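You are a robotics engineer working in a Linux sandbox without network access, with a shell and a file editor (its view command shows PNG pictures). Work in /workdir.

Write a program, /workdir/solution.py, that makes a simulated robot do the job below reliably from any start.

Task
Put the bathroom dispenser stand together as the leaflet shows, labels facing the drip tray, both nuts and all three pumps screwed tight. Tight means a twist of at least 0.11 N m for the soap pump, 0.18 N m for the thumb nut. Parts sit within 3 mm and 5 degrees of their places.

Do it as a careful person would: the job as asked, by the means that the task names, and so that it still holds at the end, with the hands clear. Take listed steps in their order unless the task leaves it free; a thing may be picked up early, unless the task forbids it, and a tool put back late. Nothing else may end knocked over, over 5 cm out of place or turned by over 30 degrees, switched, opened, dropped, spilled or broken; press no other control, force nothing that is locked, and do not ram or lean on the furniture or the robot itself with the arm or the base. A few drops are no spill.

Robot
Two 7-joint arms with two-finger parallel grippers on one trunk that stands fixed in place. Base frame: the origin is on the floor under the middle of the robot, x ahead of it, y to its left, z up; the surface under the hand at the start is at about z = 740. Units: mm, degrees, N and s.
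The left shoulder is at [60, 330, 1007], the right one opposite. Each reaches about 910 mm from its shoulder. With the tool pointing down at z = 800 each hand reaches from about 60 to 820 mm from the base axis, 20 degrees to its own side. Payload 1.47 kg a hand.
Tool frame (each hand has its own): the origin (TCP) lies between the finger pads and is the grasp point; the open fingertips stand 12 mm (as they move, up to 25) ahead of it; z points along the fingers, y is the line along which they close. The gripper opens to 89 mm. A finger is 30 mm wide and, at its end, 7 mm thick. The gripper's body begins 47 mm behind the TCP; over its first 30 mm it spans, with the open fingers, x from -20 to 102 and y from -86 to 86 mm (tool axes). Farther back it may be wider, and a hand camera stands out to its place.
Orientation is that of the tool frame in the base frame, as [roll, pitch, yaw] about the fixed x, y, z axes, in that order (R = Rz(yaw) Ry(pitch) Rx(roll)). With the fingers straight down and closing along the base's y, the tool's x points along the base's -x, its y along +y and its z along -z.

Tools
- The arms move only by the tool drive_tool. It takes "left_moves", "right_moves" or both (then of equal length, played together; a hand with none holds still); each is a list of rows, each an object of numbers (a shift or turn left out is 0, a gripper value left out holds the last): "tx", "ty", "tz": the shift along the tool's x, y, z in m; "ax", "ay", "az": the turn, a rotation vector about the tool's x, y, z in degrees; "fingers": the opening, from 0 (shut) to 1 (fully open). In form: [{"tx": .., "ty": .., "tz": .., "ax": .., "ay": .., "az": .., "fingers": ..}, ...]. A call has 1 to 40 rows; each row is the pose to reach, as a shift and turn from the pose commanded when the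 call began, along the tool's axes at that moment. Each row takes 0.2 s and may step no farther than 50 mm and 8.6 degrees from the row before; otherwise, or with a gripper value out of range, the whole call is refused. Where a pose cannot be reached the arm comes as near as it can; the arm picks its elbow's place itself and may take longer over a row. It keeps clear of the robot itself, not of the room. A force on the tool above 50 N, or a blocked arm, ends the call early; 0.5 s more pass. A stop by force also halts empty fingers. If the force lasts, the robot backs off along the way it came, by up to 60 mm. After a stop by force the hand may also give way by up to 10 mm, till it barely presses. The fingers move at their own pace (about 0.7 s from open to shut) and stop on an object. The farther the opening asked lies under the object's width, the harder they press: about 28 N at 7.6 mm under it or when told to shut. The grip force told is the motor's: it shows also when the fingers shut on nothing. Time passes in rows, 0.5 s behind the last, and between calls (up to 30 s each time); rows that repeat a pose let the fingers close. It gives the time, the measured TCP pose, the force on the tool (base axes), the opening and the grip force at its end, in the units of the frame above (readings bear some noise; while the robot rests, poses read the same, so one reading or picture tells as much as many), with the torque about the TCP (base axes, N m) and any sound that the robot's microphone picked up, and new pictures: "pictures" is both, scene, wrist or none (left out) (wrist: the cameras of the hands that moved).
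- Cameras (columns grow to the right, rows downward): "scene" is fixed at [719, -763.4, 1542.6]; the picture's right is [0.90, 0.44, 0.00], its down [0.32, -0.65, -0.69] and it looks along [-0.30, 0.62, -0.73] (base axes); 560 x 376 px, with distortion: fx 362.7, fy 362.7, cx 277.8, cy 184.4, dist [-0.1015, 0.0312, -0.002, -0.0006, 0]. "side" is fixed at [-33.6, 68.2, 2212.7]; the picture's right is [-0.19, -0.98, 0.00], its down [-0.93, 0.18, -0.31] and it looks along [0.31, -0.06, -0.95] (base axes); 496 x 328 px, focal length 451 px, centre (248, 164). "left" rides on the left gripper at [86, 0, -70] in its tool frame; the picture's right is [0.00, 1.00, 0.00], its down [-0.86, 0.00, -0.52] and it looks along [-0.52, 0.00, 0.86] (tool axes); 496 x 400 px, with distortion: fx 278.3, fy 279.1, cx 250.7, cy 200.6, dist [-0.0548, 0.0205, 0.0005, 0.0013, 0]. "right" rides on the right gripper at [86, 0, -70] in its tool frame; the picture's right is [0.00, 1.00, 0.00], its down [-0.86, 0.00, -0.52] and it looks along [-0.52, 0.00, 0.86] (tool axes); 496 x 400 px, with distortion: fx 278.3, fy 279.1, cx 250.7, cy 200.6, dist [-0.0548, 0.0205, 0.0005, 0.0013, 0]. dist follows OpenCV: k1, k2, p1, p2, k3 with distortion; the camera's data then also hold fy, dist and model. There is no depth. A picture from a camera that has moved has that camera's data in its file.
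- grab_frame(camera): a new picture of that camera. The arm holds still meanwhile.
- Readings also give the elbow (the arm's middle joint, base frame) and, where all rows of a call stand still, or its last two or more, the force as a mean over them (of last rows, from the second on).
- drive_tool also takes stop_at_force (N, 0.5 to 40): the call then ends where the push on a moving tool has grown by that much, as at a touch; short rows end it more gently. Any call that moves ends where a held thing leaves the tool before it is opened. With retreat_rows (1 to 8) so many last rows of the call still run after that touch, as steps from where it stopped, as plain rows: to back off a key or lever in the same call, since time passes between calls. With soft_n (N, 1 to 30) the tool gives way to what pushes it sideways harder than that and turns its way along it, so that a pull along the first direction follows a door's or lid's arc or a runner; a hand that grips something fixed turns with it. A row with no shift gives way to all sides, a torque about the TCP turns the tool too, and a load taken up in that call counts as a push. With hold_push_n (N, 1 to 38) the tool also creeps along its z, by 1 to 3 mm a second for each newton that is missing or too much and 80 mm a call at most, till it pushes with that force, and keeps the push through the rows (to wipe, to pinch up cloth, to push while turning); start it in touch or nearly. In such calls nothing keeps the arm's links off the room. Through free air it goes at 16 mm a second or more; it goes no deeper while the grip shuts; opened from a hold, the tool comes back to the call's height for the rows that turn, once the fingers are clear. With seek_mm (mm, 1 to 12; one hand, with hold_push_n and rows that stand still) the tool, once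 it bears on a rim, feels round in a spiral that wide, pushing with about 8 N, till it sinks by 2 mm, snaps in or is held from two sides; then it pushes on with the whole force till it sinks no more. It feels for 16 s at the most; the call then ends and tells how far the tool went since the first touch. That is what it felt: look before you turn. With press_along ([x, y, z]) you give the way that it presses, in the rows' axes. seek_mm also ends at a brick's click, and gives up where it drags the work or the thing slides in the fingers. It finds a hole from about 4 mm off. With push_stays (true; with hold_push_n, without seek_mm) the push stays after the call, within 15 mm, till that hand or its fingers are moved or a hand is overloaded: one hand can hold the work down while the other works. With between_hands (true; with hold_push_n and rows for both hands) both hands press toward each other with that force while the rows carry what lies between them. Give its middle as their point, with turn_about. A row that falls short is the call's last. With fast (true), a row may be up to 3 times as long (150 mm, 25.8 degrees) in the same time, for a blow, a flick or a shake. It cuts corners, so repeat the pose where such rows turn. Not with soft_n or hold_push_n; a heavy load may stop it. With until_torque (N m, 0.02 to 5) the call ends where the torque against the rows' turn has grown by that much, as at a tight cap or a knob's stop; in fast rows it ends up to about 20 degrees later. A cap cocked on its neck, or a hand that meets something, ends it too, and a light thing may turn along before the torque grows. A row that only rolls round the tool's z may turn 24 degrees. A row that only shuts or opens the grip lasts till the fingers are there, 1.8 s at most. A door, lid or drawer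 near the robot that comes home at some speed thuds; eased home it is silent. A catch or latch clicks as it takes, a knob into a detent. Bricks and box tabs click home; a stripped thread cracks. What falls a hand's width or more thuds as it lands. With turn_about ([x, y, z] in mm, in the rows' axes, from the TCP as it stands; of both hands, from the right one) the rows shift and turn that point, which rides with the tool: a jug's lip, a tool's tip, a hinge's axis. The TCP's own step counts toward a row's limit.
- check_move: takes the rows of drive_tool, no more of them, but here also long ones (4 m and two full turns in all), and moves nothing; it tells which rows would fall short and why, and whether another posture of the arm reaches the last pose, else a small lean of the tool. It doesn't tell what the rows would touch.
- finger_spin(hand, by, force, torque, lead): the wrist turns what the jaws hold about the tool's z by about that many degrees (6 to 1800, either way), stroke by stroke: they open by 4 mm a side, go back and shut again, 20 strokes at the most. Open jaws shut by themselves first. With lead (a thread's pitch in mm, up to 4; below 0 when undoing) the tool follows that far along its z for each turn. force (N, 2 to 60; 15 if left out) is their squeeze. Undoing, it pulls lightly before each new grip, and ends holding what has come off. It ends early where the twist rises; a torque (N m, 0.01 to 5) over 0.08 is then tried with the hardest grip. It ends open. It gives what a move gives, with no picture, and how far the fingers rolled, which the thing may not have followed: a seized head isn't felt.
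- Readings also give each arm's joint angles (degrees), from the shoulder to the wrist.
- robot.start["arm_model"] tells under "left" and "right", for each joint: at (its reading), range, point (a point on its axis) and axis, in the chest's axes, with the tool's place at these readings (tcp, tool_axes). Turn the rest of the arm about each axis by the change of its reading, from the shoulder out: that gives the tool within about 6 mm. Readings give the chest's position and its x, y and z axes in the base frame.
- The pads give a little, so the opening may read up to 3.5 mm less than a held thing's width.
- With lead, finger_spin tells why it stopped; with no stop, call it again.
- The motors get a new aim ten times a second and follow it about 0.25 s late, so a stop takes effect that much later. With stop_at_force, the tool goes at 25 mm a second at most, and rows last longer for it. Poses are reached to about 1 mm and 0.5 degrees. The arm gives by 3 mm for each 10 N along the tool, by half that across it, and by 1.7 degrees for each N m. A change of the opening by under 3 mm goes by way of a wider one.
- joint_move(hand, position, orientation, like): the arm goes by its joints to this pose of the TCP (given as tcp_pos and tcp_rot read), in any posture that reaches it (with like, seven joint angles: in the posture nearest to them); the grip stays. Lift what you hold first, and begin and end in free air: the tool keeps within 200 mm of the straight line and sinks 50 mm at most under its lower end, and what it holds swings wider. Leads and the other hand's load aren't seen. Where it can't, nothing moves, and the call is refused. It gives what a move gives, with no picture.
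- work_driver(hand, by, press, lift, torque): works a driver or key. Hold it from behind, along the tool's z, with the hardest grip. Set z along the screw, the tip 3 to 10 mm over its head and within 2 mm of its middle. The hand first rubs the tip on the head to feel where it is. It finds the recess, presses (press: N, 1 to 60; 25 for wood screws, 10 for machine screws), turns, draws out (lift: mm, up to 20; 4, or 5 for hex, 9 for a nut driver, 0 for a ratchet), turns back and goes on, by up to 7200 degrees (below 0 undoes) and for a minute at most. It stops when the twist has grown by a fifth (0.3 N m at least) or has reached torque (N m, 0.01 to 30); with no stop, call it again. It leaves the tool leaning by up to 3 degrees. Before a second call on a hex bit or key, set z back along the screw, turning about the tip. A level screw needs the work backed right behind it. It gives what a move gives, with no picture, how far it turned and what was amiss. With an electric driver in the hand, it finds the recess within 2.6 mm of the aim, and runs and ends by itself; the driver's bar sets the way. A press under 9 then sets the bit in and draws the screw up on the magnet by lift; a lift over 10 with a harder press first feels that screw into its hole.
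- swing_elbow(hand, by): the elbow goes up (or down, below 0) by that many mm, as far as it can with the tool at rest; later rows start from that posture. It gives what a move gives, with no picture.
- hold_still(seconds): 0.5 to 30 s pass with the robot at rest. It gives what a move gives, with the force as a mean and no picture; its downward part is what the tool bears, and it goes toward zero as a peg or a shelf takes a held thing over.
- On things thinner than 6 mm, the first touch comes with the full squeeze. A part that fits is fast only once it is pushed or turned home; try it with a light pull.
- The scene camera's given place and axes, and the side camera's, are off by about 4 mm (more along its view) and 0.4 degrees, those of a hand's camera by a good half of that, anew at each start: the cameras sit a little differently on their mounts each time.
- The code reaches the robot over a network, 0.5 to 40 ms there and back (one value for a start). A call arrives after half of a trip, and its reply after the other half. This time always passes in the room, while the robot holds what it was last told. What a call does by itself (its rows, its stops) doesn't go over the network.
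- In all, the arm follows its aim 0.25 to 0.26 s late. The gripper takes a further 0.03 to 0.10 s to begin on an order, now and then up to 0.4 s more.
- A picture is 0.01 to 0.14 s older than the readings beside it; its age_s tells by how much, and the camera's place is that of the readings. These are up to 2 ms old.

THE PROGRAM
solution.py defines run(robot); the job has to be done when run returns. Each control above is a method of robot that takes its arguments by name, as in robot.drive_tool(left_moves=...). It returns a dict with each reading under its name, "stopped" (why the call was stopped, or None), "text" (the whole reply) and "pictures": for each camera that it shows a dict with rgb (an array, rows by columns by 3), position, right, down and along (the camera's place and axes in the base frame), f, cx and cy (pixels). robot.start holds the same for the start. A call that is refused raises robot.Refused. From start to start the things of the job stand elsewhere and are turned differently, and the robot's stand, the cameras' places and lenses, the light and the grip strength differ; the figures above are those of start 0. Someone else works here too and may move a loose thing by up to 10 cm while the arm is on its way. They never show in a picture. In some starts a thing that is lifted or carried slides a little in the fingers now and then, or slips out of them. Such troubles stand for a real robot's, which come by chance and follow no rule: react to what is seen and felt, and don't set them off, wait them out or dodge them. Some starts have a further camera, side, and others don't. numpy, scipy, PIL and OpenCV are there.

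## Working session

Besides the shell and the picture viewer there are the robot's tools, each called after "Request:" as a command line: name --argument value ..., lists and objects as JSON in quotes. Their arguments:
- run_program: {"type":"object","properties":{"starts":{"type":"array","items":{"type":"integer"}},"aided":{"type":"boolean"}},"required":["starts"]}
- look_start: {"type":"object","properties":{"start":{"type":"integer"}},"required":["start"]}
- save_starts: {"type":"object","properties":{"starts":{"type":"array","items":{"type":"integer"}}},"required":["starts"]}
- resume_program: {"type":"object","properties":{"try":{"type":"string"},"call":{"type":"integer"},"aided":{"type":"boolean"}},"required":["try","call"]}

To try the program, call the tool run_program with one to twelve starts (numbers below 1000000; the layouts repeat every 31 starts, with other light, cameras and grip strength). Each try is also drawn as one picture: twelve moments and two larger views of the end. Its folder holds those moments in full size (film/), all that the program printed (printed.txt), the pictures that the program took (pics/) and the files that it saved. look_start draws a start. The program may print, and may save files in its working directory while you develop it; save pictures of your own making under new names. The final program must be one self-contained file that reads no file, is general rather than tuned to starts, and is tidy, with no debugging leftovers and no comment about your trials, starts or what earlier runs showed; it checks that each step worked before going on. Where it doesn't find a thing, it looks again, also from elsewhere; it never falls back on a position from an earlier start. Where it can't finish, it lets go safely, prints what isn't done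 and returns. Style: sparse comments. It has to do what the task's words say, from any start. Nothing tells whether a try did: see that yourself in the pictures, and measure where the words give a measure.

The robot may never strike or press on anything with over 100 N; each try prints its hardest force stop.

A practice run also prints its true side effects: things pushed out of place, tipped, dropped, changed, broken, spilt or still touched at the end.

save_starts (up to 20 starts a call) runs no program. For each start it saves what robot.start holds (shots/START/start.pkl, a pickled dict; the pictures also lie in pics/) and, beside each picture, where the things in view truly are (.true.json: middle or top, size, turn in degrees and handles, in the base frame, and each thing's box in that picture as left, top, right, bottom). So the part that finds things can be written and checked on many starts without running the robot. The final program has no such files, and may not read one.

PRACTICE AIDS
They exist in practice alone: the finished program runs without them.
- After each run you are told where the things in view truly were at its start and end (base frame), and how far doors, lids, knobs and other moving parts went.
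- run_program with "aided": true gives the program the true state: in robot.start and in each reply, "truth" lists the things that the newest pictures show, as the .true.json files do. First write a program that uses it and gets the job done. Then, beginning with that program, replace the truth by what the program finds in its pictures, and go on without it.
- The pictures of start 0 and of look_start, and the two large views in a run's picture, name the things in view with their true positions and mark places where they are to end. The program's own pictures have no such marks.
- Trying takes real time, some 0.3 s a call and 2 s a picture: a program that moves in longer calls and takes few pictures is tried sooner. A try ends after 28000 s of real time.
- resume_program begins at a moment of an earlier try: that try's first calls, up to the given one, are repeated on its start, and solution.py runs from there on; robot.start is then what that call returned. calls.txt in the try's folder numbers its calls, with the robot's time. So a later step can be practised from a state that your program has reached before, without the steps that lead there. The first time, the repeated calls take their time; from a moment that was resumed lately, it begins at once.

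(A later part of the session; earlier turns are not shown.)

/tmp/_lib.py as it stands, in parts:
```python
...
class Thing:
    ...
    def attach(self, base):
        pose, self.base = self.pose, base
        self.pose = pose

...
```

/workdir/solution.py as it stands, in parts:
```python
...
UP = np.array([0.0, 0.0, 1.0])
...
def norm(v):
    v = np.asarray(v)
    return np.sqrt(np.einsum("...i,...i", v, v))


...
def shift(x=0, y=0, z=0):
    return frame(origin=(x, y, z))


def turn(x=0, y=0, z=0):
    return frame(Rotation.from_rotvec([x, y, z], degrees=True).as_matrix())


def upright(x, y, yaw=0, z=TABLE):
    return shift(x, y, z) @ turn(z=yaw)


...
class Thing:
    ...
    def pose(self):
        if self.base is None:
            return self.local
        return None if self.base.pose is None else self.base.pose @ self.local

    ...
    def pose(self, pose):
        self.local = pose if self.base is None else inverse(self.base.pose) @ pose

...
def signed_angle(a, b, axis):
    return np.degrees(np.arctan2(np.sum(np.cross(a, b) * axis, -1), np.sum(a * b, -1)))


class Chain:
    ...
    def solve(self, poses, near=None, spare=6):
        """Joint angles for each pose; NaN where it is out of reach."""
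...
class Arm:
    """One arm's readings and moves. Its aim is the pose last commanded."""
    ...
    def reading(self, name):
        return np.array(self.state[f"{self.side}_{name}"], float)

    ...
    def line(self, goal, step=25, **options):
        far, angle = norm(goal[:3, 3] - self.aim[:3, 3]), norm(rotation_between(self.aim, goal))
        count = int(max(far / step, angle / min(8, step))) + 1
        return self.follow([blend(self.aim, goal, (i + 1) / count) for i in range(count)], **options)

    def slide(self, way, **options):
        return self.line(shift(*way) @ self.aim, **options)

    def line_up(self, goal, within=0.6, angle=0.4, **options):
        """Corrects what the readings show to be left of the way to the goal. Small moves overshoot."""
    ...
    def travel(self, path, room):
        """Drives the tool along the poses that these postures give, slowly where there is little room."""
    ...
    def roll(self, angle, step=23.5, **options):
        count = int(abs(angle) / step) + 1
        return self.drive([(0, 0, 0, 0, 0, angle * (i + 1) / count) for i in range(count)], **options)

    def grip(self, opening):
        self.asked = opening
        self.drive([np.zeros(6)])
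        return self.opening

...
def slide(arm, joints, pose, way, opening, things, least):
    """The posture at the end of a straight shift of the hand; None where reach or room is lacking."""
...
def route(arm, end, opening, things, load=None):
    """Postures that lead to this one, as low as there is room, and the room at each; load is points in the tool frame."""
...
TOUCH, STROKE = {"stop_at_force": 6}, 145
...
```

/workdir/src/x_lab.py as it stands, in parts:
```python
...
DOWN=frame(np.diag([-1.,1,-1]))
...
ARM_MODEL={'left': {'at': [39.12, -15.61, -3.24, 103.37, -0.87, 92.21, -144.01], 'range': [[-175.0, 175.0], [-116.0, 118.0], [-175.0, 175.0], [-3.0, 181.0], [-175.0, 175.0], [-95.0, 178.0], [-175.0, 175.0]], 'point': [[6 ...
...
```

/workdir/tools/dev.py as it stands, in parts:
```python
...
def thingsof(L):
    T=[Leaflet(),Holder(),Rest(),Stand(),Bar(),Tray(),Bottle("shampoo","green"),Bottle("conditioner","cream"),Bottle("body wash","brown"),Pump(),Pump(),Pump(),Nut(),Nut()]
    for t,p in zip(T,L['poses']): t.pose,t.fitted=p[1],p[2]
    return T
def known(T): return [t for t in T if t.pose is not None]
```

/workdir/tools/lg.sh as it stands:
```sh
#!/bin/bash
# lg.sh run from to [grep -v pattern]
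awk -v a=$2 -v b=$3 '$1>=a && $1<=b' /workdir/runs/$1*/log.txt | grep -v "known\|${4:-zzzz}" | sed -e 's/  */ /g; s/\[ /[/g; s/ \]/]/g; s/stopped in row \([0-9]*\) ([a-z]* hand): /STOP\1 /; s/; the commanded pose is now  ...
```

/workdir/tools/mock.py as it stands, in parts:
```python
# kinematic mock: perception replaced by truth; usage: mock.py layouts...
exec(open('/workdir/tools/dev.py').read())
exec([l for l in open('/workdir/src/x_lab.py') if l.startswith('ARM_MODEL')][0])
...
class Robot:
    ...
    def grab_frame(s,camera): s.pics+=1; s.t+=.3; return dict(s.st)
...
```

View /workdir/view/show.png

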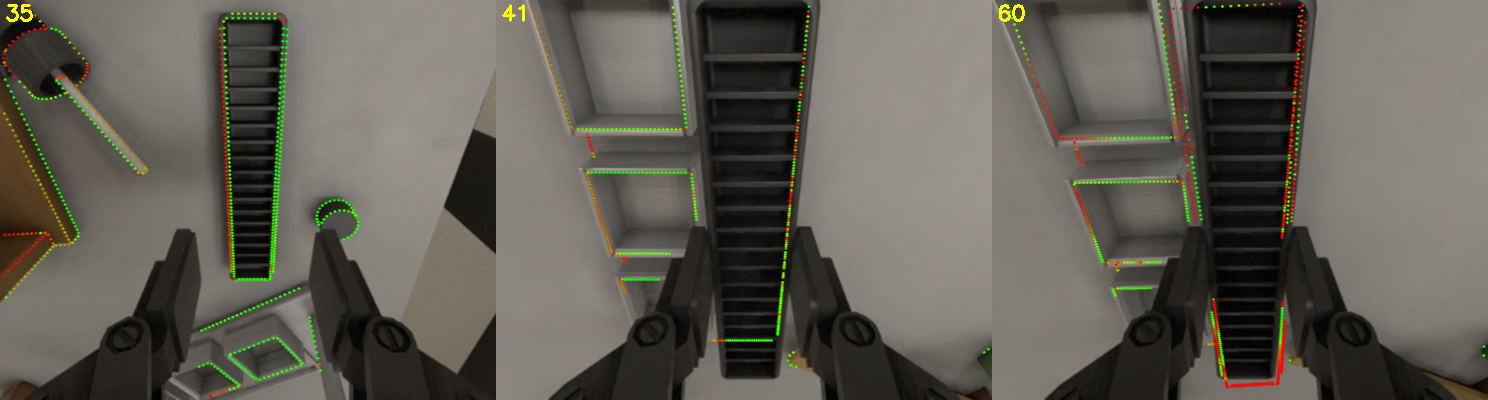

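```bash
cd /workdir; python3 - <<'EOF'
s=open('tools/dev.py').read()
s=s.replace("    for t,p in zip(T,L['poses']): t.pose,t.fitted=p[1],p[2]\n","""    for t,p in zip(T,L['poses']): t.pose=p[1]
    for t,p in zip(T,L['poses']):
        if p[2] and t.pose is not None: t.attach(T[3]); T[3].riders.append(t)
""")
open('tools/dev.py','w').write(s)
EOF
grep -n "!!\|swing\|joint" runs/025_start37/log.txt | cut -c1-200 | head -20; W=170 tools/lg.sh 025_start37 176 250 "edge_supp\|shade_supp\|> . d1 " | cut -c1-190
```

```text
2:   1    3.5   > r joint0   @[ 299.5 -560.  1149.5] q[-42 -26  -1 112   0  94  -3] F[ 0.   0.3 -0.6] T[0.03, 0.0, -0.04] w88.7
3:   2    6.9   > l joint0   @[ 299.7  559.7 1149.8] q[-42 -26  -1 111  -1  94  -3] F[ 0.2  0.2 -0.7] T[-0.03, 0.03, -0.02] w89.0
6:   5   11.3   > r swing0  {'by': 300} @[ 404.  -131.4 1062.2] q[ 29 -36   8 143 -18  48  45] F[ 0.3 -0.3 -0.1] T[0.0, 0.02, 0.01] w0.0 right hand out of reach, approached as far as the arm can: row 
16:  15   24.7   > l swing0  {'by': 300} @[ 404.1  129.4 1059.4] q[ 29 -35   8 143 -18  48  46] F[-0.5  0.2  0.5] T[0.0, -0.03, 0.0] w0.0 left hand out of reach, approached as far as the arm can: row 
56:  29   81.1   > l joint0   @[ 299.8  560.1 1150.2] q[-42 -26  -1 111   0  94  -3] F[ 0.2 -0.1  0.2] T[0.02, 0.0, -0.02] w0.0
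193:  79  176.9    !! put the right arm was stopped on its way
194:  79  176.9   !! bring the right arm was stopped on its way
195:  79  176.9  !! install the right arm was stopped on its way
271: 115  229.9    > r joint0   @[ 299.7 -560.6 1149.7] q[-42 -26  -1 111   0  94  -3] F[ 0.3 -0.3  0.6] T[-0.01, 0.01, 0.0] w0.1
315: 135  262.5    > l swing0  {'by': 300} @[603.7  80.3 889.6] q[   1   46    9   75   43   86 -125] F[-0.6 -0.2 -0.1] T[0.03, -0.01, -0.03] w0.2 left hand out of reach, approached as far as the arm 
358: 159  296.3    > l joint0   @[ 300.1  559.8 1149.7] q[-42 -26  -1 112   0  94  -3] F[ 0.4 -0.6 -0.1] T[-0.01, -0.01, 0.0] w0.0
466: 240  408.9  !! fasten the thumb nut is not all the way down
496: 265  438.3   !! screw the fingers missed the thumb nut
497: 265  438.3  !! fasten the fingers missed the thumb nut
506: 271  445.9   !! screw the fingers missed the thumb nut
507: 271  445.9  !! fasten the fingers missed the thumb nut
516: 277  453.4   !! screw the fingers missed the thumb nut
517: 277  453.4  !! fasten the fingers missed the thumb nut
526: 283  461.0   !! screw the fingers missed the thumb nut
527: 283  461.0  !! fasten the fingers missed the thumb nut
 176 318.6 > r d1 [-0.5 -0.2 -0.4 0 0 0] {f6} @[521.9 -223 898.3] q[-8 7 22 120 -4 55 -23] F[-0.2 -0.4 -0.6] T[0.02, -0.03, -0.02] w26.3
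 177 319.8 > r d3 [0.4 0 11.5 0 0 0] {f6} @[521.8 -222.9 891.8] q[-8 8 22 121 -5 54 -22] F[0.1 0 -0.3] T[0.0, 0.03, 0.02] w26.3 STOP3  changed by as much as was asked; th
 177 319.8 = lower True 
 178 320.7 > r d1 [0 0 0 0 0 0] @[522.6 -222.4 891.9] q[-8 8 22 120 -5 54 -22] F[-0.1 0.1 -0.1] T[0.0, -0.01, -0.03] w34.7
 179 321.8 > r d3 [-2.3 0.1 -60 0 0 0] @[520.7 -222.5 951.5] q[-8 3 22 116 -2 63 -24] F[-0.2 -0.4 -0.4] T[0.01, 0.01, -0.02] w34.7
 179 321.8 = put thumb nut [521.4 -223.3 872.2] yaw-35.8 | true [521.0, -223.0, 915.0] -49.0 0 err[0.4 -0.3 -42.8] 
 179 321.8 = bring thumb nut [521.4 -223.3 872.2] yaw-35.8 | true [521.0, -223.0, 915.0] -49.0 0 err[0.4 -0.3 -42.8] 
 179 321.8 sits thumb nut [521.4 -223.3 872.2] yaw-35.8 | true [521.0, -223.0, 915.0] -49.0 0 err[0.4 -0.3 -42.8] 10
 180 321.8 look right [591 -166.4 1019.5]
 180 321.8 best_fit 0.70 thumb nut [521.2 -223.5 870.6] yaw-35.8 | true [521.0, -223.0, 871.0] -41.0 0 err[0.2 -0.5 -0.4]
 180 321.8 = sits True thumb nut [521.2 -223.5 870.6] yaw-35.8 | true [521.0, -223.0, 871.0] -41.0 0 err[0.2 -0.5 -0.4] 
 180 321.8 screw thumb nut [521.2 -223.5 870.6] yaw-35.8 | true [521.0, -223.0, 871.0] -41.0 0 err[0.2 -0.5 -0.4]
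 181 325.6 > r d16 [0 0.2 18.6 -2.2 1.5 -118.7] @[521.7 -223.6 934.1] q[-10 3 23 119 -1 58 -144] F[0.2 -0.5 -0.9] T[0.01, -0.03, 0.02] w37.5
 182 328.0 > r d2 [0.1 0 46 0 0 0] {f6} @[521.1 -221.9 888.2] q[-9 7 23 123 -3 51 -142] F[0.6 -0.5 0.9] T[-0.02, 0.05, -0.01] w37.5
 183 328.7 > r d1 [-0.7 -1.4 5 0 0 0] {f6} @[521.9 -224.3 882.8] q[-10 7 23 123 -4 50 -143] F[0.8 0.3 0.2] T[0.02, 0.03, 0.0] w37.5
 184 329.4 > r d1 [0.6 0.3 -0.3 0 0 0] {f6} @[521.8 -224.1 883] q[-10 7 23 123 -4 50 -143] F[0.6 -0.7 -0.2] T[0.02, -0.01, 0.04] w37.5
 185 330.3 > r d1 [0 0 0 0 0 0] @[521.3 -223.3 883.2] q[-10 7 23 123 -4 50 -142] F[0.4 -0.9 0.7] T[-0.03, 0.02, -0.03] w26.6
 186 333.9 > r d13 [0 0 0 0 0 290] {'hp': 4, 'ut': 0.13} @[521.4 -223.4 882] q[9 7 4 124 -1 50 146] F[-0.7 -1.1 4.2] T[-0.01, 0.09, 0.05] w26.4
 187 335.2 > r d1 [0 0 0 0 0 0] @[521.3 -223.4 881.9] q[9 7 4 124 -1 50 146] F[0.2 -0.1 0.3] T[-0.01, 0.0, -0.01] w37.9
 188 338.4 > r d13 [0 0 0 0 0 -290.4] @[521.1 -224 880.4] q[-7 7 20 124 -3 49 -143] F[0.5 -0.4 0.4] T[-0.01, 0.02, 0.01] w37.9
 189 339.4 > r d1 [0 0 0 0 0 0] @[521.5 -223.6 880] q[-7 7 20 124 -3 49 -143] F[1.8 2 0.5] T[0.01, -0.02, 0.04] w26.4
 190 341.9 > r d13 [0 0 0 0 0 290] {'hp': 4, 'ut': 0.13} @[521.2 -223.3 879.6] q[2 7 11 124 -2 49 -14] F[0.6 0.8 0.5] T[0.03, -0.05, -0.03] w26.4 STOP7 the torque grew by
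 190 341.9 tighten
 191 343.0 > r d3 [0 0 0 0 0 3.5] @[521.2 -223.3 879.6] q[2 7 11 124 -2 49 -11] F[0.8 -0.1 -0.7] T[0.02, -0.01, -0.03] w26.4
 192 344.1 > r d3 [0 0 0 0 0 3.5] @[521.2 -223.3 879.5] q[2 7 11 124 -2 49 -7] F[0 -0.2 0.6] T[0.02, -0.01, 0.02] w26.4
 193 345.2 > r d3 [0 0 0 0 0 3.5] @[521.2 -223.3 879.5] q[2 7 11 124 -2 49 -4] F[-0.2 -0.8 0.4] T[0.02, 0.0, 0.06] w26.4
 194 346.3 > r d3 [0 0 0 0 0 3.5] @[521.2 -223.3 879.5] q[3 7 11 124 -2 49 0] F[-0.3 0.6 0.7] T[0.03, 0.03, 0.04] w26.4
 195 347.5 > r d3 [0 0 0 0 0 3.5] @[521.2 -223.3 879.5] q[3 7 10 124 -2 49 3] F[0.8 0.2 -0.7] T[0.03, -0.01, 0.11] w26.4
 196 348.6 > r d3 [0 0 0 0 0 3.5] @[521.2 -223.2 879.5] q[3 7 10 124 -2 49 7] F[0.2 -0.2 0.7] T[-0.02, -0.02, 0.1] w26.4
 197 349.7 > r d3 [0 0 0 0 0 3.5] @[521.2 -223.2 879.5] q[3 7 10 124 -2 49 10] F[0.1 0.5 1] T[-0.02, -0.02, 0.04] w26.4
 198 350.8 > r d3 [0 0 0 0 0 3.5] @[521.2 -223.2 879.5] q[4 7 10 124 -1 49 14] F[-1 -0.4 -0.4] T[0.02, -0.01, 0.08] w26.4
 199 351.9 > r d3 [0 0 0 0 0 3.5] @[521.2 -223.2 879.5] q[4 7 10 124 -1 49 17] F[-0.3 -0.6 0.3] T[-0.01, 0.02, 0.07] w26.4
 200 353.1 > r d3 [0 0 0 0 0 3.5] @[521.2 -223.2 879.5] q[4 7 9 124 -1 49 20] F[0.3 -0.8 0.3] T[0.05, 0.01, 0.05] w26.4
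 201 354.2 > r d3 [0 0 0 0 0 3.5] @[521.2 -223.2 879.5] q[4 7 9 124 -1 49 24] F[-0.1 -0.4 -0.2] T[-0.03, 0.05, 0.09] w26.4
 202 355.3 > r d3 [0 0 0 0 0 3.5] @[521.2 -223.2 879.5] q[4 7 9 124 -1 49 27] F[0.1 0.3 0.2] T[0.0, -0.03, 0.07] w26.4
 203 356.4 > r d3 [0 0 0 0 0 3.5] @[521.2 -223.2 879.5] q[5 7 9 124 -1 49 31] F[0.6 -0.2 0.1] T[-0.03, 0.03, 0.15] w26.4
 204 357.5 > r d3 [0 0 0 0 0 3.5] @[521.2 -223.1 879.5] q[5 7 8 124 -1 49 34] F[0.6 0.9 0.2] T[0.02, 0.0, 0.11] w26.4
 204 357.5 = tighten False 
 205 358.5 > r d1 [0 0 0 0 0 0] @[521.2 -223.2 879.4] q[5 7 8 124 -1 49 35] F[0.4 0.9 -1.2] T[0.02, 0.0, 0.0] w37.9
 206 360.6 > r d8 [0 0 0 0 0 -178.4] @[521.7 -224.3 879.7] q[-6 7 19 124 -3 49 -143] F[0.2 0.2 0] T[0.01, -0.01, 0.02] w38.3
 207 361.3 > r d1 [0.7 0.6 -3.5 0 0 0] {f6} @[521.1 -223 882.9] q[-6 7 19 124 -3 50 -142] F[-0.2 0 -0.2] T[0.04, -0.03, 0.02] w38.3
 208 362.4 > r d1 [0 0 0 0 0 0] @[521.2 -223 883.1] q[-6 7 19 124 -3 50 -142] F[0.3 -0.7 0.1] T[-0.02, 0.01, 0.01] w26.5
 209 365.9 > r d13 [0 0 0 0 0 290] {'hp': 4, 'ut': 0.13} @[521.2 -223.3 881.8] q[12 7 1 124 0 50 146] F[-0.3 -1.4 4] T[0.03, 0.08, 0.0] w26.5
 210 366.9 > r d1 [0 0 0 0 0 0] @[520.5 -222.7 879.9] q[12 7 1 124 0 49 146] F[0.3 -0.1 0.2] T[-0.01, 0.0, 0.02] w38.6
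 211 370.0 > r d13 [0 0 0 0 0 -290.4] @[521.3 -222.9 880] q[-5 7 18 124 -3 49 -143] F[0.6 -0.2 -1] T[0.02, -0.03, 0.01] w38.6
 212 370.7 > r d1 [-0.2 -0.6 -3.2 0 0 0] {f6} @[521 -222.6 883.2] q[-5 7 18 124 -2 50 -143] F[-0.1 0 -0.9] T[0.02, -0.02, 0.0] w38.6
 213 371.6 > r d1 [0 0 0 0 0 0] @[520.9 -222.8 883.2] q[-5 7 18 124 -2 50 -143] F[0.3 -1.9 0.5] T[0.01, -0.01, 0.03] w26.6
 214 375.1 > r d13 [0 0 0 0 0 290] {'hp': 4, 'ut': 0.13} @[520.9 -223.6 882.2] q[13 7 0 124 0 50 146] F[-3.1 -2.8 3.9] T[-0.05, 0.0, 0.02] w26.6
 215 376.5 > r d1 [0 0 0 0 0 0] @[520.8 -223.6 882.1] q[13 7 0 124 0 50 146] F[-0.1 0.2 0.1] T[0.03, -0.04, -0.02] w37.7
 216 379.6 > r d13 [0 0 0 0 0 -290.3] @[521.4 -223.3 881] q[-4 7 17 124 -3 49 -144] F[-0.4 -0.3 0.7] T[-0.01, 0.0, -0.01] w37.7
 217 380.7 > r d1 [0 0 0 0 0 0] @[521.7 -223.3 881] q[-4 7 17 124 -3 49 -143] F[-1.9 -1.5 -0.4] T[-0.03, 0.05, 0.01] w26.7
 218 384.2 > r d13 [0 0 0 0 0 290] {'hp': 4, 'ut': 0.13} @[521.5 -223.2 879.7] q[14 7 -1 124 0 50 145] F[-2.1 -0.6 4.2] T[0.06, 0.09, 0.03] w26.7
 219 385.6 > r d1 [0 0 0 0 0 0] @[521.5 -223.2 879.6] q[14 7 -1 124 0 50 145] F[-0.1 0 0.1] T[-0.01, 0.0, 0.02] w38.7
 220 388.7 > r d13 [0 0 0 0 0 -289.7] @[526.9 -224.1 881.8] q[-3 7 16 124 -3 48 -142] F[12.6 0.3 2.8] T[-0.07, -0.28, -0.36] w39.8
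 221 390.0 > r d1 [5.5 -1.6 -1.4 0 0 0] {f6} @[522.5 -223.5 882.8] q[-3 6 17 124 -2 48 -143] F[12.6 0.4 2.7] T[-0.04, -0.25, -0.32] w38.9
 222 391.1 > r d1 [0 0 0 0 0 0] @[515 -226.8 879.7] q[-4 6 17 125 -2 49 -144] F[-2.6 -1.7 2.3] T[0.01, 0.0, 0.06] w26.3 STOP1 the held thing left the tool
 223 392.1 > r d13 [0 0 0 0 0 290] {'hp': 4, 'ut': 0.13} @[513.5 -229.7 879.5] q[-3 6 16 126 -2 49 -129] F[-1 -1.3 1.4] T[0.01, -0.02, 0.04] w26.3 STOP2 the torque grew b
 223 392.1 tighten
 224 393.2 > r d3 [0 0 0 0 0 3.5] @[513.2 -230.5 879.5] q[-3 6 15 126 -2 49 -126] F[-2.4 -1.6 1.7] T[0.0, -0.02, 0.06] w26.3
 225 394.3 > r d3 [0 0 0 0 0 3.5] @[512.7 -231 879.5] q[-2 6 15 126 -2 49 -122] F[-3.3 -1.8 1.7] T[0.01, -0.04, 0.06] w26.3
 226 395.4 > r d3 [0 0 0 0 0 3.5] @[511.8 -231.7 879.6] q[-2 6 15 126 -2 49 -119] F[-6.2 -3.5 3.8] T[0.08, -0.07, 0.08] w26.3
 227 396.5 > r d3 [0 0 0 0 0 3.5] @[511.2 -232 879.4] q[-2 6 15 126 -2 49 -116] F[-8.5 -5.1 3.7] T[0.02, -0.06, 0.12] w26.3
 228 397.7 > r d3 [0 0 0 0 0 3.5] @[510.3 -232.3 879.4] q[-2 5 14 126 -2 50 -112] F[-9.9 -5.1 4.2] T[0.26, -0.08, 0.21] w26.3
 229 398.8 > r d3 [0 0 0 0 0 3.5] @[509.8 -233 879.6] q[-2 5 14 126 -2 50 -108] F[-9.1 -6.7 4.5] T[0.22, -0.07, 0.22] w26.3
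 230 399.9 > r d3 [0 0 0 0 0 3.5] @[509.3 -233.3 879.5] q[-2 5 14 126 -2 50 -105] F[-14.1 -9.6 7.1] T[-0.11, 0.06, 0.34] w26.3
 231 401.0 > r d3 [0 0 0 0 0 3.5] @[508.7 -233.6 879.6] q[-2 5 14 126 -2 49 -102] F[-13.8 -10.8 7.1] T[0.06, 0.06, 0.32] w26.3
 231 401.0 = tighten True 
 232 402.8 > r d1 [0 0 0 0 0 0] @[508.7 -233.6 879.7] q[-2 5 14 127 -2 49 -102] F[0.4 0.1 0.1] T[-0.02, 0.02, -0.01] w38.0
 233 403.5 > r d1 [0 0 0 0 0 0] @[508.6 -233.6 879.6] q[-2 5 14 127 -2 49 -102] F[0 -0.1 -0.1] T[0.03, -0.05, 0.0] w38.0
 234 404.6 > r d3 [0.2 -0.5 -60 0 0 0] @[513.3 -230.6 940.5] q[-2 1 14 120 0 59 -102] F[0.6 -0.8 -0.9] T[0.01, 0.0, -0.02] w38.0
 235 405.4 > r d1 [0 0 0 0 0 0] @[513.1 -230.5 940] q[-2 1 14 120 0 59 -102] F[0.5 1.6 0] T[-0.01, -0.01, 0.0] w38.0
 235 405.4 = screw thumb nut [521.2 -223.5 870.6] yaw22.2 | true [521.0, -223.0, 871.0] -41.0 0 err[0.2 -0.5 -0.4] 
 235 405.4 sits thumb nut [521.2 -223.5 870.6] yaw22.2 | true [521.0, -223.0, 871.0] -41.0 0 err[0.2 -0.5 -0.4] 15
 236 405.4 look right [478.4 -150.6 1011.7]
 236 405.4 best_fit 0.04 thumb nut [521.2 -223.5 862.5] yaw22.2 | true [503.0, -222.0, 867.0] -84.0 0 err[18.2 -1.5 -4.5]
 237 406.8 > r d4 [27.6 7.4 -58.3 -1.1 -16.1 -5.4] @[509.5 -201.2 996.7] q[3 -4 19 118 -16 65 -90] F[0 0.4 -1.1] T[-0.01, -0.04, 0.01] w0.0
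 238 406.8 look right [458.6 -111 1041.3]
 238 406.8 best_fit 0.04 thumb nut [521.4 -223.4 862.9] yaw22.2 | true [503.0, -222.0, 867.0] -84.0 0 err[18.4 -1.4 -4.1]
 239 408.9 > r d7 [28.3 -29.2 3 -11.9 -14.7 -27.6] @[470.4 -193.3 986.4] q[8 -20 20 140 -28 44 -106] F[-0.2 -1.2 0] T[0.04, 0.0, 0.02] w0.0
 240 408.9 look right [374.3 -136.6 1002.9]
 240 408.9 best_fit 0.17 thumb nut [521.4 -223.6 866.2] yaw22.2 | true [503.0, -222.0, 867.0] -84.0 0 err[18.4 -1.6 -0.8]
 240 408.9 = sits False thumb nut [521.2 -223.5 862.7] yaw22.2 | true [503.0, -222.0, 867.0] -84.0 0 err[18.2 -1.5 -4.3] 
 240 408.9 !! fasten the thumb nut is not all the way down
 240 408.9 fasten 114.00
 240 408.9 screw thumb nut [521.2 -223.5 862.7] yaw22.2 | true [503.0, -222.0, 867.0] -84.0 0 err[18.2 -1.5 -4.3]
 241 410.8 > r d6 [-22.5 -0.1 77.1 -2.2 30.8 -7.8] @[522 -222.9 932.9] q[6 3 8 120 -1 58 -144] F[-0.1 0.3 -0.8] T[-0.01, -0.02, -0.02] w37.9
 242 413.1 > r d2 [0.1 0 46 0 0 0] {f6} @[519.7 -222.6 886.1] q[6 6 8 124 -1 50 -144] F[0.4 -0.1 0.9] T[0.04, 0.05, 0.03] w37.9
 243 413.9 > r d1 [-1.8 -0.3 2.9 0 0 0] {f6} @[521.8 -223.9 883.9] q[6 6 8 124 -2 50 -144] F[-0.4 0.2 0.1] T[-0.03, -0.02, 0.0] w37.9
 244 414.8 > r d1 [0 0 0 0 0 0] @[520.9 -228.9 884.2] q[5 6 7 124 -2 50 -144] F[-4.8 -10.2 4] T[-0.09, 0.09, 0.16] w24.7
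 245 415.7 > r d13 [0 0 0 0 0 290] {'hp': 4, 'ut': 0.13} @[522.7 -234.6 884.5] q[6 6 7 124 -2 50 -132] F[5.7 -2.2 0.4] T[-0.06, -0.08, 0.0] w0.2 STOP2 the torque grew by 
 245 415.7 tighten
 246 416.8 > r d3 [0 0 0 0 0 3.5] @[521.9 -235.7 884.6] q[6 6 6 124 -2 50 -128] F[4.5 -4.4 -0.7] T[-0.03, -0.07, 0.0] w0.2
 247 417.8 > r d3 [0 0 0 0 0 3.5] @[521.9 -236 884.7] q[6 6 6 124 -2 50 -125] F[0.2 -1 0.2] T[-0.02, -0.01, 0.01] w0.2 STOP3 the held thing left the tool
 248 418.9 > r d3 [0 0 0 0 0 3.5] @[522 -236.2 884.6] q[6 6 6 124 -2 50 -122] F[0.1 -0.3 -0.5] T[-0.06, 0.0, -0.01] w0.2
 249 420.1 > r d3 [0 0 0 0 0 3.5] @[522.1 -236.4 884.6] q[6 6 6 124 -2 50 -118] F[0.4 -0.5 0.2] T[-0.05, -0.01, -0.02] w0.2
 250 421.2 > r d3 [0 0 0 0 0 3.5] @[521.9 -236.9 884.5] q[6 6 6 124 -2 50 -115] F[2.5 -2 0.6] T[-0.04, -0.01, 0.03] w0.2
```

```bash
cd /workdir; W=200 tools/lg.sh 025_start37 74 100 "edge_supp\|shade_supp\|> . d1 \|= plan_step\|read_label" | cut -c1-200; grep -h swing runs/025_start3[47]/log.txt | cut -c1-330 | sed -e 's/  */ /g' | head -4;  grep -B1 -h swing runs/025_start34/log.txt | grep -o "q\[[^]]*\]" | paste - - | head; grep -c "\[0. 0. 0. 0. 0. 0.\]" runs/025_start34/log.txt
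```

```text
 74 166.1 > r d21 [-324.6 -608.1 249.6 0 0 -69.1] @[442.2 113.9 897.2] q[28 28 26 94 -14 61 29] F[-0.2 0.4 0.5] T[0.01, -0.02, -0.03] w57.3
 75 166.1 look right [518.9 155.3 968.8]
 75 166.1 = confirm True conditioner [441.6 115 798.5] yaw-151.0 | true [442.0, 114.0, 798.0] -150.0 0 err[-0.4 1 0.5] 
 75 166.1 take conditioner [441.6 115 798.5] yaw-151.0 | true [442.0, 114.0, 798.0] -150.0 0 err[-0.4 1 0.5] pick(right w43.5 at[0 0 85.5] z[0 0 -1] lift[0 0 45])
 76 169.9 > r d3 [-0.2 -0.7 70 0 0 0.1] {f6} @[441.8 114.9 827.9] q[29 33 24 98 -17 52 31] F[0.4 0.9 -0.4] T[-0.02, 0.02, -0.05] w57.3
 77 171.5 > r d1 [0 0 0 0 0 0] @[441.8 114.4 827.7] q[29 33 24 98 -17 52 31] F[0.5 0 0.1] T[0.01, -0.03, 0.04] w44.1
 78 173.8 > r d2 [0 0 -45 0 0 0] {f14} @[442.2 114.5 874] q[28 30 25 96 -15 58 30] F[-0.4 -0.3 -2.1] T[0.01, -0.02, 0.03] w44.1
 78 173.8 = take conditioner [442 115.1 844.8] yaw-151.0 | true [442.0, 114.0, 798.0] -150.0 0 err[0 1.1 46.8] 
 78 173.8 put conditioner [442 115.1 844.8] yaw-151.0 | true [442.0, 114.0, 798.0] -150.0 0 err[0 1.1 46.8] grasp([0 0 85.5] z[0.0, 0.0, -1.0]) place([534 -98 752] base=stand)
 79 176.9 > r d24 [-22.6 231.1 -16.5 0 0 124.8] @[491.6 32.1 993.4] q[26 18 17 91 -6 72 64] F[0.4 -0.4 0] T[0.06, 0.05, 0.03] w0.0 heard: thud STOP12 the held thing left the tool
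 79 176.9 !! put the right arm was stopped on its way
 79 176.9 !! bring the right arm was stopped on its way
 79 176.9 !! install the right arm was stopped on its way
 80 177.6 > r d1 [0 0 0 0 0 0] @[491 33.2 994.4] q[26 18 18 90 -6 72 64] F[0.3 0.3 -0.1] T[0.01, -0.01, 0.0] w0.0
 81 178.3 > r d1 [0 0 0 0 0 0] @[490.9 33.2 994.3] q[26 18 18 90 -6 72 64] F[0.5 -0.7 0.8] T[-0.02, -0.01, 0.03] w0.0
 81 178.3 hunt conditioner None
 82 179.6 > r d3 [4.1 0.1 -8.9 -0.5 3.9 9.3] @[494.5 31.9 1003.9] q[28 17 16 90 -9 72 75] F[-0.2 0.2 1.1] T[0.02, -0.02, -0.01] w0.0
 83 179.6 look right [565.4 -9.9 1081.1]
 83 179.6 search 0.17 
 83 179.6 = spot False conditioner None 
 84 181.7 > r d3 [-19.7 0 56.7 0 0 0] @[480.9 40.2 943.1] q[29 18 16 99 -10 63 78] F[0.4 -0.3 0.8] T[-0.01, -0.01, 0.01] w0.0
 85 181.7 look right [551.9 -1.4 1020.3]
 86 183.4 > r d5 [-92.7 0 23.3 0 30 0] @[402.7 83 915] q[49 17 15 108 -43 65 116] F[0.7 -0.4 -0.9] T[0.0, 0.0, -0.01] w0.0
 87 183.4 look right [430.3 65.9 1023]
 88 187.3 > r d16 [96.3 53.3 38.3 -14.7 -39 91.2] @[463.6 -12.2 936.2] q[30 1 6 126 10 39 149] F[-0.2 0.5 -0.2] T[-0.02, 0.02, 0.02] w0.0
 89 187.3 look right [411.7 -101.9 980.8]
 89 187.3 search 0.53 
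 89 187.3 = spot True conditioner [463.5 84 798.5] yaw7.3 | true [464.0, 85.0, 798.0] -172.0 0 err[-0.5 -1 0.5] 
 89 187.3 = hunt conditioner [463.5 84 798.5] yaw7.3 | true [464.0, 85.0, 798.0] -172.0 0 err[-0.5 -1 0.5] cpu3
 89 187.3 install conditioner [463.5 84 798.5] yaw7.3 | true [464.0, 85.0, 798.0] -172.0 0 err[-0.5 -1 0.5]
 89 187.3 bring conditioner [463.5 84 798.5] yaw7.3 | true [464.0, 85.0, 798.0] -172.0 0 err[-0.5 -1 0.5]
 90 190.5 > r d4 [-14.4 49.1 11.4 0 -15 0] @[428.8 27.2 930.1] q[35 -3 10 139 32 17 136] F[-0.1 -0.2 1] T[0.01, -0.03, -0.01] w0.0
 91 190.5 look right [372.7 -69.3 946.2]
 91 190.5 = confirm True conditioner [463.6 85.3 798.5] yaw8.0 | true [464.0, 85.0, 798.0] -172.0 0 err[-0.4 0.3 0.5] 
 92 194.3 > r d13 [-64.7 -29.7 23.8 -35.8 11.8 -82.8] @[488.3 71.4 943.4] q[28 29 13 82 9 75 66] F[0.1 0.1 -0.4] T[0.0, 0.0, 0.01] w0.0
 93 194.3 look right [577.9 19.4 988]
 93 194.3 = confirm True conditioner [463.3 84.6 798.5] yaw7.4 | true [464.0, 85.0, 798.0] -172.0 0 err[-0.7 -0.4 0.5] 
 94 196.9 > r d8 [-17.6 0.7 48.8 -5.2 15.3 -37.2] @[462.6 86.1 901.3] q[33 25 16 96 -8 60 43] F[-0.1 -0.3 0.9] T[0.0, -0.02, 0.0] w57.4
 95 196.9 look right [549.3 96.8 972.7]
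 95 196.9 = confirm True conditioner [463.8 84.2 798.5] yaw-172.2 | true [464.0, 85.0, 798.0] -172.0 0 err[-0.2 -0.8 0.5] 
 95 196.9 take conditioner [463.8 84.2 798.5] yaw-172.2 | true [464.0, 85.0, 798.0] -172.0 0 err[-0.2 -0.8 0.5] pick(right w43.5 at[0 0 85.5] z[0 0 -1] lift[0 0 45])
 96 200.5 > r d3 [0.4 0.4 70 0 0 -0.4] {f6} @[462.3 84.6 831.6] q[33 30 15 100 -9 51 44] F[0.8 -0.3 -0.5] T[-0.01, -0.01, 0.03] w57.4
 97 201.2 > r d1 [1.4 0.6 6.1 0 0 0] {f6} @[464 85.1 825.5] q[33 31 14 100 -10 50 44] F[-0.4 -0.6 -0.7] T[0.01, 0.01, 0.01] w57.4
 98 202.7 > r d1 [0 0 0 0 0 0] @[463.2 84.6 825.3] q[33 31 14 100 -10 50 44] F[0.2 -0.2 0.1] T[-0.01, 0.03, 0.02] w44.1
 99 205.0 > r d2 [0 0 -45 0 0 0] {f14} @[463 85.4 870.9] q[33 27 15 98 -8 56 43] F[0.6 0.1 -1.6] T[0.03, -0.01, -0.01] w44.1
 99 205.0 = take conditioner [463.6 85 844.1] yaw-172.2 | true [464.0, 85.0, 798.0] -172.0 0 err[-0.4 0 46.1] 
 99 205.0 put conditioner [463.6 85 844.1] yaw-172.2 | true [464.0, 85.0, 798.0] -172.0 0 err[-0.4 0 46.1] grasp([0 0 85.5] z[0.0, 0.0, -1.0]) place([534 -98 752] base=stand)
 100 209.9 > r d21 [43.5 189.5 -22.6 0 0 103.6] @[534.8 -95.9 892.3] q[27 16 -1 110 0 55 121] F[0.2 0.2 -1.2] T[-0.01, 0.0, 0.02] w44.1
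 5 11.3 > r swing0 {'by': 300} @[ 403.1 -131.5 1060.6] q[ 30 -36 7 143 -19 48 46] F[-0.5 -0.6 -0.6] T[0.01, 0.0, 0.01] w0.0 right hand out of reach, approached as far as the arm can: row 1
 15 24.7 > l swing0 {'by': 300} @[ 403.9 130.8 1059.9] q[ 28 -36 8 143 -18 48 45] F[-0.7 1.2 -0.2] T[0.01, 0.03, -0.02] w0.0 left hand out of reach, approached as far as the arm can: row 1
 78 166.2 > l swing0 {'by': 300} @[574.6 95.8 941.1] q[ -3 14 39 113 -48 52 -87] F[-0.8 -0.6 -0.9] T[-0.01, -0.01, 0.03] w0.1 left hand out of reach, approached as far as the arm can: row 1
 125 243.9 > r swing0 {'by': 300} @[531.3 50.4 889.1] q[ 78 34 -29 102 -50 55 117] F[ 0.7 0.5 -0.1] T[0.0, 0.01, 0.0] w0.0 right hand out of reach, approached as far as the arm can: row 1
q[ 30 -36   7 143 -19  48  46]	q[ 28 -36   8 143 -18  48  45]
q[ -3  14  39 113 -48  52 -87]	q[ 78  34 -29 102 -50  55 117]
101
```

```bash
cd /workdir; cat > /tmp/exp.py <<'EOF'

def run(robot):
    np.set_printoptions(suppress=True,precision=1)
    st=dict(robot.start); st['arm_model']=ARM_MODEL
    st.update(robot.hold_still(seconds=0.5))
    arm=Arm(robot,st,'left')
    def rep(s):
        o=robot.grab_frame(camera='left'); T=o['truth']
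        p=min((t for t in T if 'soap' in t['name']),key=lambda t:norm(np.subtract(t['centre'],(632,130,850))))
        b=[t for t in T if 'shampoo' in t['name']]
        print(s,p['centre'],p['yaw'],p['tilt'],'bottle',[(t['centre'],t['yaw']) for t in b],arm.pose[:3,3],'F',arm.reading('ft_force'),'Tz',st['left_torque'][2],arm.opening)
    centre=upright(632,130,180,887)@DOWN
    middle=arm.chain.solve(shift(z=50)@centre)[0]; sense=np.sign(arm.chain.axes[6]@arm.chain.tool[:3,2])
    centre=centre@turn(z=-sense*middle[6])
    S={'yaw':None,'spout':signed_angle(centre[:3,0],turn(z=-149)[:3,1],-UP)}
    def grasp(way):
        start=(S['spout']+145)%180-145 if way>0 else (S['spout']+35)%180-35
        goal=centre@turn(z=start)
        if S['yaw'] is None:
            arm.asked=46; arm.travel(*route(arm,np.r_[middle[:6],sense*start],46,[]))
        else: arm.roll(start-S['yaw'])
        arm.line(shift(z=4)@goal,**TOUCH); arm.line_up(goal,1,1.5,**TOUCH); arm.grip(0); S['yaw']=start
    def turn_(a,**o):
        g=arm.pose; r=arm.roll(a,**o); t=signed_angle(g[:3,0],arm.pose[:3,0],-UP); t=(t+15)%360-15 if a>0 else (t-15)%360+15-360
        S['yaw']+=t; S['spout']+=t; return r,t
    def leave(): arm.grip(46); arm.slide(46*UP)
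    def screw():
        tot=0
        for i in range(7):
            grasp(1); r,t=turn_(145-S['yaw'],hold_push_n=4,until_torque=.13); tot+=t
            if r:
                L=[]
                for k in range(10):
                    r,t=turn_(3); tot+=t; L.append(st['left_torque'][2])
                    if L[-1]>.2: break
                leave(); rep(f'tight {tot:.0f} {L}'); return
            leave(); rep(f' stroke {tot:.0f}')
    arm.slide(70*UP); rep('start')
    grasp(-1); rep('gripped'); print(turn_(-60)); rep('ccw60'); leave(); screw()
    tot=0
    while tot>-760:
        grasp(-1); r,t=turn_(max(-145-S['yaw'],-770-tot)); tot+=t; rep(f' undo {tot:.0f}'); leave()
    grasp(1); print(arm.slide(8*UP,stop_at_force=8)); rep('lifted'); print(turn_(50)); rep('cw50'); print(arm.slide(-14*UP,step=4,**TOUCH)); rep('down'); leave(); screw()
EOF
cat src/p[0-9]*.py > solution.py; grep ^ARM_MODEL src/x_lab.py >> solution.py; cat /tmp/exp.py >> solution.py
```

```text
(no output)
```

Request:
resume_program --try "025_start34" --call 370 --aided true

```text
start 34: the program ran to its end; ended at 856 s after 239 calls; force stops 0; side effects: none; picture: runs/026_start34/film.png
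truly, at the start (base frame, mm): dispenser stand middle [614.0, 58.0, 803.0], turned -87.0 degrees; shampoo bottle middle [593.0, 260.0, 798.0], turned -12.0 degrees; conditioner bottle middle [449.0, 212.0, 798.0], turned 42.0 degrees; body wash bottle middle [454.0, 87.0, 798.0], turned -162.0 degrees; lock bar middle [655.0, 413.0, 757.0], turned -91.0 degrees; drip tray middle [519.0, -321.0, 748.0], turned -99.0 degrees; soap pump middle [804.0, 244.0, 759.0], turned -91.0 degrees; soap pump middle [714.0, -19.0, 758.0], turned 77.0 degrees; soap pump middle [574.0, -380.0, 752.0], turned -7.0 degrees; thumb nut middle [498.0, -24.0, 749.0], turned 34.0 degrees; thumb nut middle [817.0, -226.0, 749.0], turned -93.0 degrees
truly, at the end (base frame, mm): dispenser stand middle [614.0, 58.0, 803.0], turned -87.0 degrees; shampoo bottle middle [632.0, 130.0, 810.0], turned -87.0 degrees; conditioner bottle middle [635.0, 75.0, 816.0], turned -87.0 degrees; body wash bottle middle [639.0, -10.0, 810.0], turned -86.0 degrees; lock bar middle [724.0, 53.0, 749.0], turned -89.0 degrees; drip tray middle [583.0, 56.0, 760.0], turned -87.0 degrees; soap pump middle [804.0, 244.0, 759.0], turned -91.0 degrees; soap pump middle [755.0, -38.0, 755.0], turned -115.0 degrees; soap pump middle [574.0, -380.0, 752.0], turned -7.0 degrees; thumb nut middle [498.0, -24.0, 749.0], turned 34.0 degrees; thumb nut middle [642.0, -66.0, 863.0], turned -152.0 degrees; bar rest middle [655.0, 413.0, 747.0], turned -91.0 degrees; leaflet middle [872.0, 452.0, 873.0], turned -84.0 degrees; pump holder middle [682.0, -260.0, 779.0], turned -90.0 degrees
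3 982.9] F [-0.3 -0.1  0.1] Tz -0.03 46.2
 stroke 30 [804.0, 244.0, 759.0] -91.0 102 bottle [([632.0, 130.0, 810.0], -87.0)] [593.5 124.7 970.1] F [ 0.7  0.3 -0.1] Tz -0.01 45.8
 stroke 31 [804.0, 244.0, 759.0] -91.0 102 bottle [([632.0, 130.0, 810.0], -87.0)] [593.2 124.2 965.2] F [-0.3  0.2  0.3] Tz -0.04 45.2
 stroke 32 [804.0, 244.0, 759.0] -91.0 102 bottle [([632.0, 130.0, 810.0], -87.0)] [592.  124.4 963.3] F [-0.8  0.4  0.3] Tz -0.01 45.6
 undo -172 [804.0, 244.0, 759.0] -91.0 102 bottle [([632.0, 130.0, 810.0], -87.0)] [591.1 125.3 957.8] F [-1.1  0.  -0.3] Tz -0.02 0.1
 undo -352 [804.0, 244.0, 759.0] -91.0 102 bottle [([632.0, 130.0, 810.0], -87.0)] [588.1 124.6 972.8] F [ 0.5 -1.6 -0.1] Tz -0.01 0.1
 undo -532 [804.0, 244.0, 759.0] -91.0 102 bottle [([632.0, 130.0, 810.0], -87.0)] [588.  126.9 979.8] F [0.7 0.  0. ] Tz 0.01 0.3
 undo -712 [804.0, 244.0, 759.0] -91.0 102 bottle [([632.0, 130.0, 810.0], -87.0)] [585.3 128.  985.3] F [-0.1  0.3 -0.6] Tz 0.02 0.3
 undo -770 [804.0, 244.0, 759.0] -91.0 102 bottle [([632.0, 130.0, 810.0], -87.0)] [581.7 129.4 994.6] F [-0.1 -0.5  0.6] Tz 0.02 0.0
None
lifted [804.0, 244.0, 759.0] -91.0 102 bottle [([632.0, 130.0, 810.0], -87.0)] [ 582.3  133.9 1007.1] F [-0.3 -0.5 -0.8] Tz -0.01 0.0
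(None, np.float64(49.67718962847189))
cw50 [804.0, 244.0, 759.0] -91.0 102 bottle [([632.0, 130.0, 810.0], -87.0)] [ 582.4  134.2 1006.5] F [-0.1  0.   0.1] Tz 0.02 0.0
None
down [804.0, 244.0, 759.0] -91.0 102 bottle [([632.0, 130.0, 810.0], -87.0)] [583.5 133.8 993.7] F [0.7 0.2 0. ] Tz -0.03 0.0
 stroke 4 [804.0, 244.0, 759.0] -91.0 102 bottle [([632.0, 130.0, 810.0], -87.0)] [584.7 135.2 989.9] F [ 0.5  1.3 -0.2] Tz -0.02 46.0
 stroke 5 [804.0, 244.0, 759.0] -91.0 102 bottle [([632.0, 130.0, 810.0], -87.0)] [584.6 135.2 981.7] F [ 1.   0.3 -0.3] Tz -0.02 45.6
 stroke 6 [804.0, 244.0, 759.0] -91.0 102 bottle [([632.0, 130.0, 810.0], -87.0)] [584.6 135.1 975.1] F [-0.2 -0.2  0.7] Tz 0.02 45.7
 stroke 7 [804.0, 244.0, 759.0] -91.0 102 bottle [([632.0, 130.0, 810.0], -87.0)] [584.2 134.5 969.6] F [-0.1  0.3 -0.2] Tz -0.02 45.3
 stroke 8 [804.0, 244.0, 759.0] -91.0 102 bottle [([632.0, 130.0, 810.0], -87.0)] [583.6 134.6 963.2] F [-0.6 -0.1 -0.5] Tz 0.0 46.0
 stroke 9 [804.0, 244.0, 759.0] -91.0 102 bottle [([632.0, 130.0, 810.0], -87.0)] [583.2 134.8 957.3] F [ 1.1 -0.4  0.1] Tz 0.0 45.6
 stroke 184 [804.0, 244.0, 759.0] -91.0 102 bottle [([632.0, 130.0, 810.0], -87.0)] [592.5 134.2 932.4] F [ 0.1  0.3 -0.3] Tz -0.01 45.9
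```

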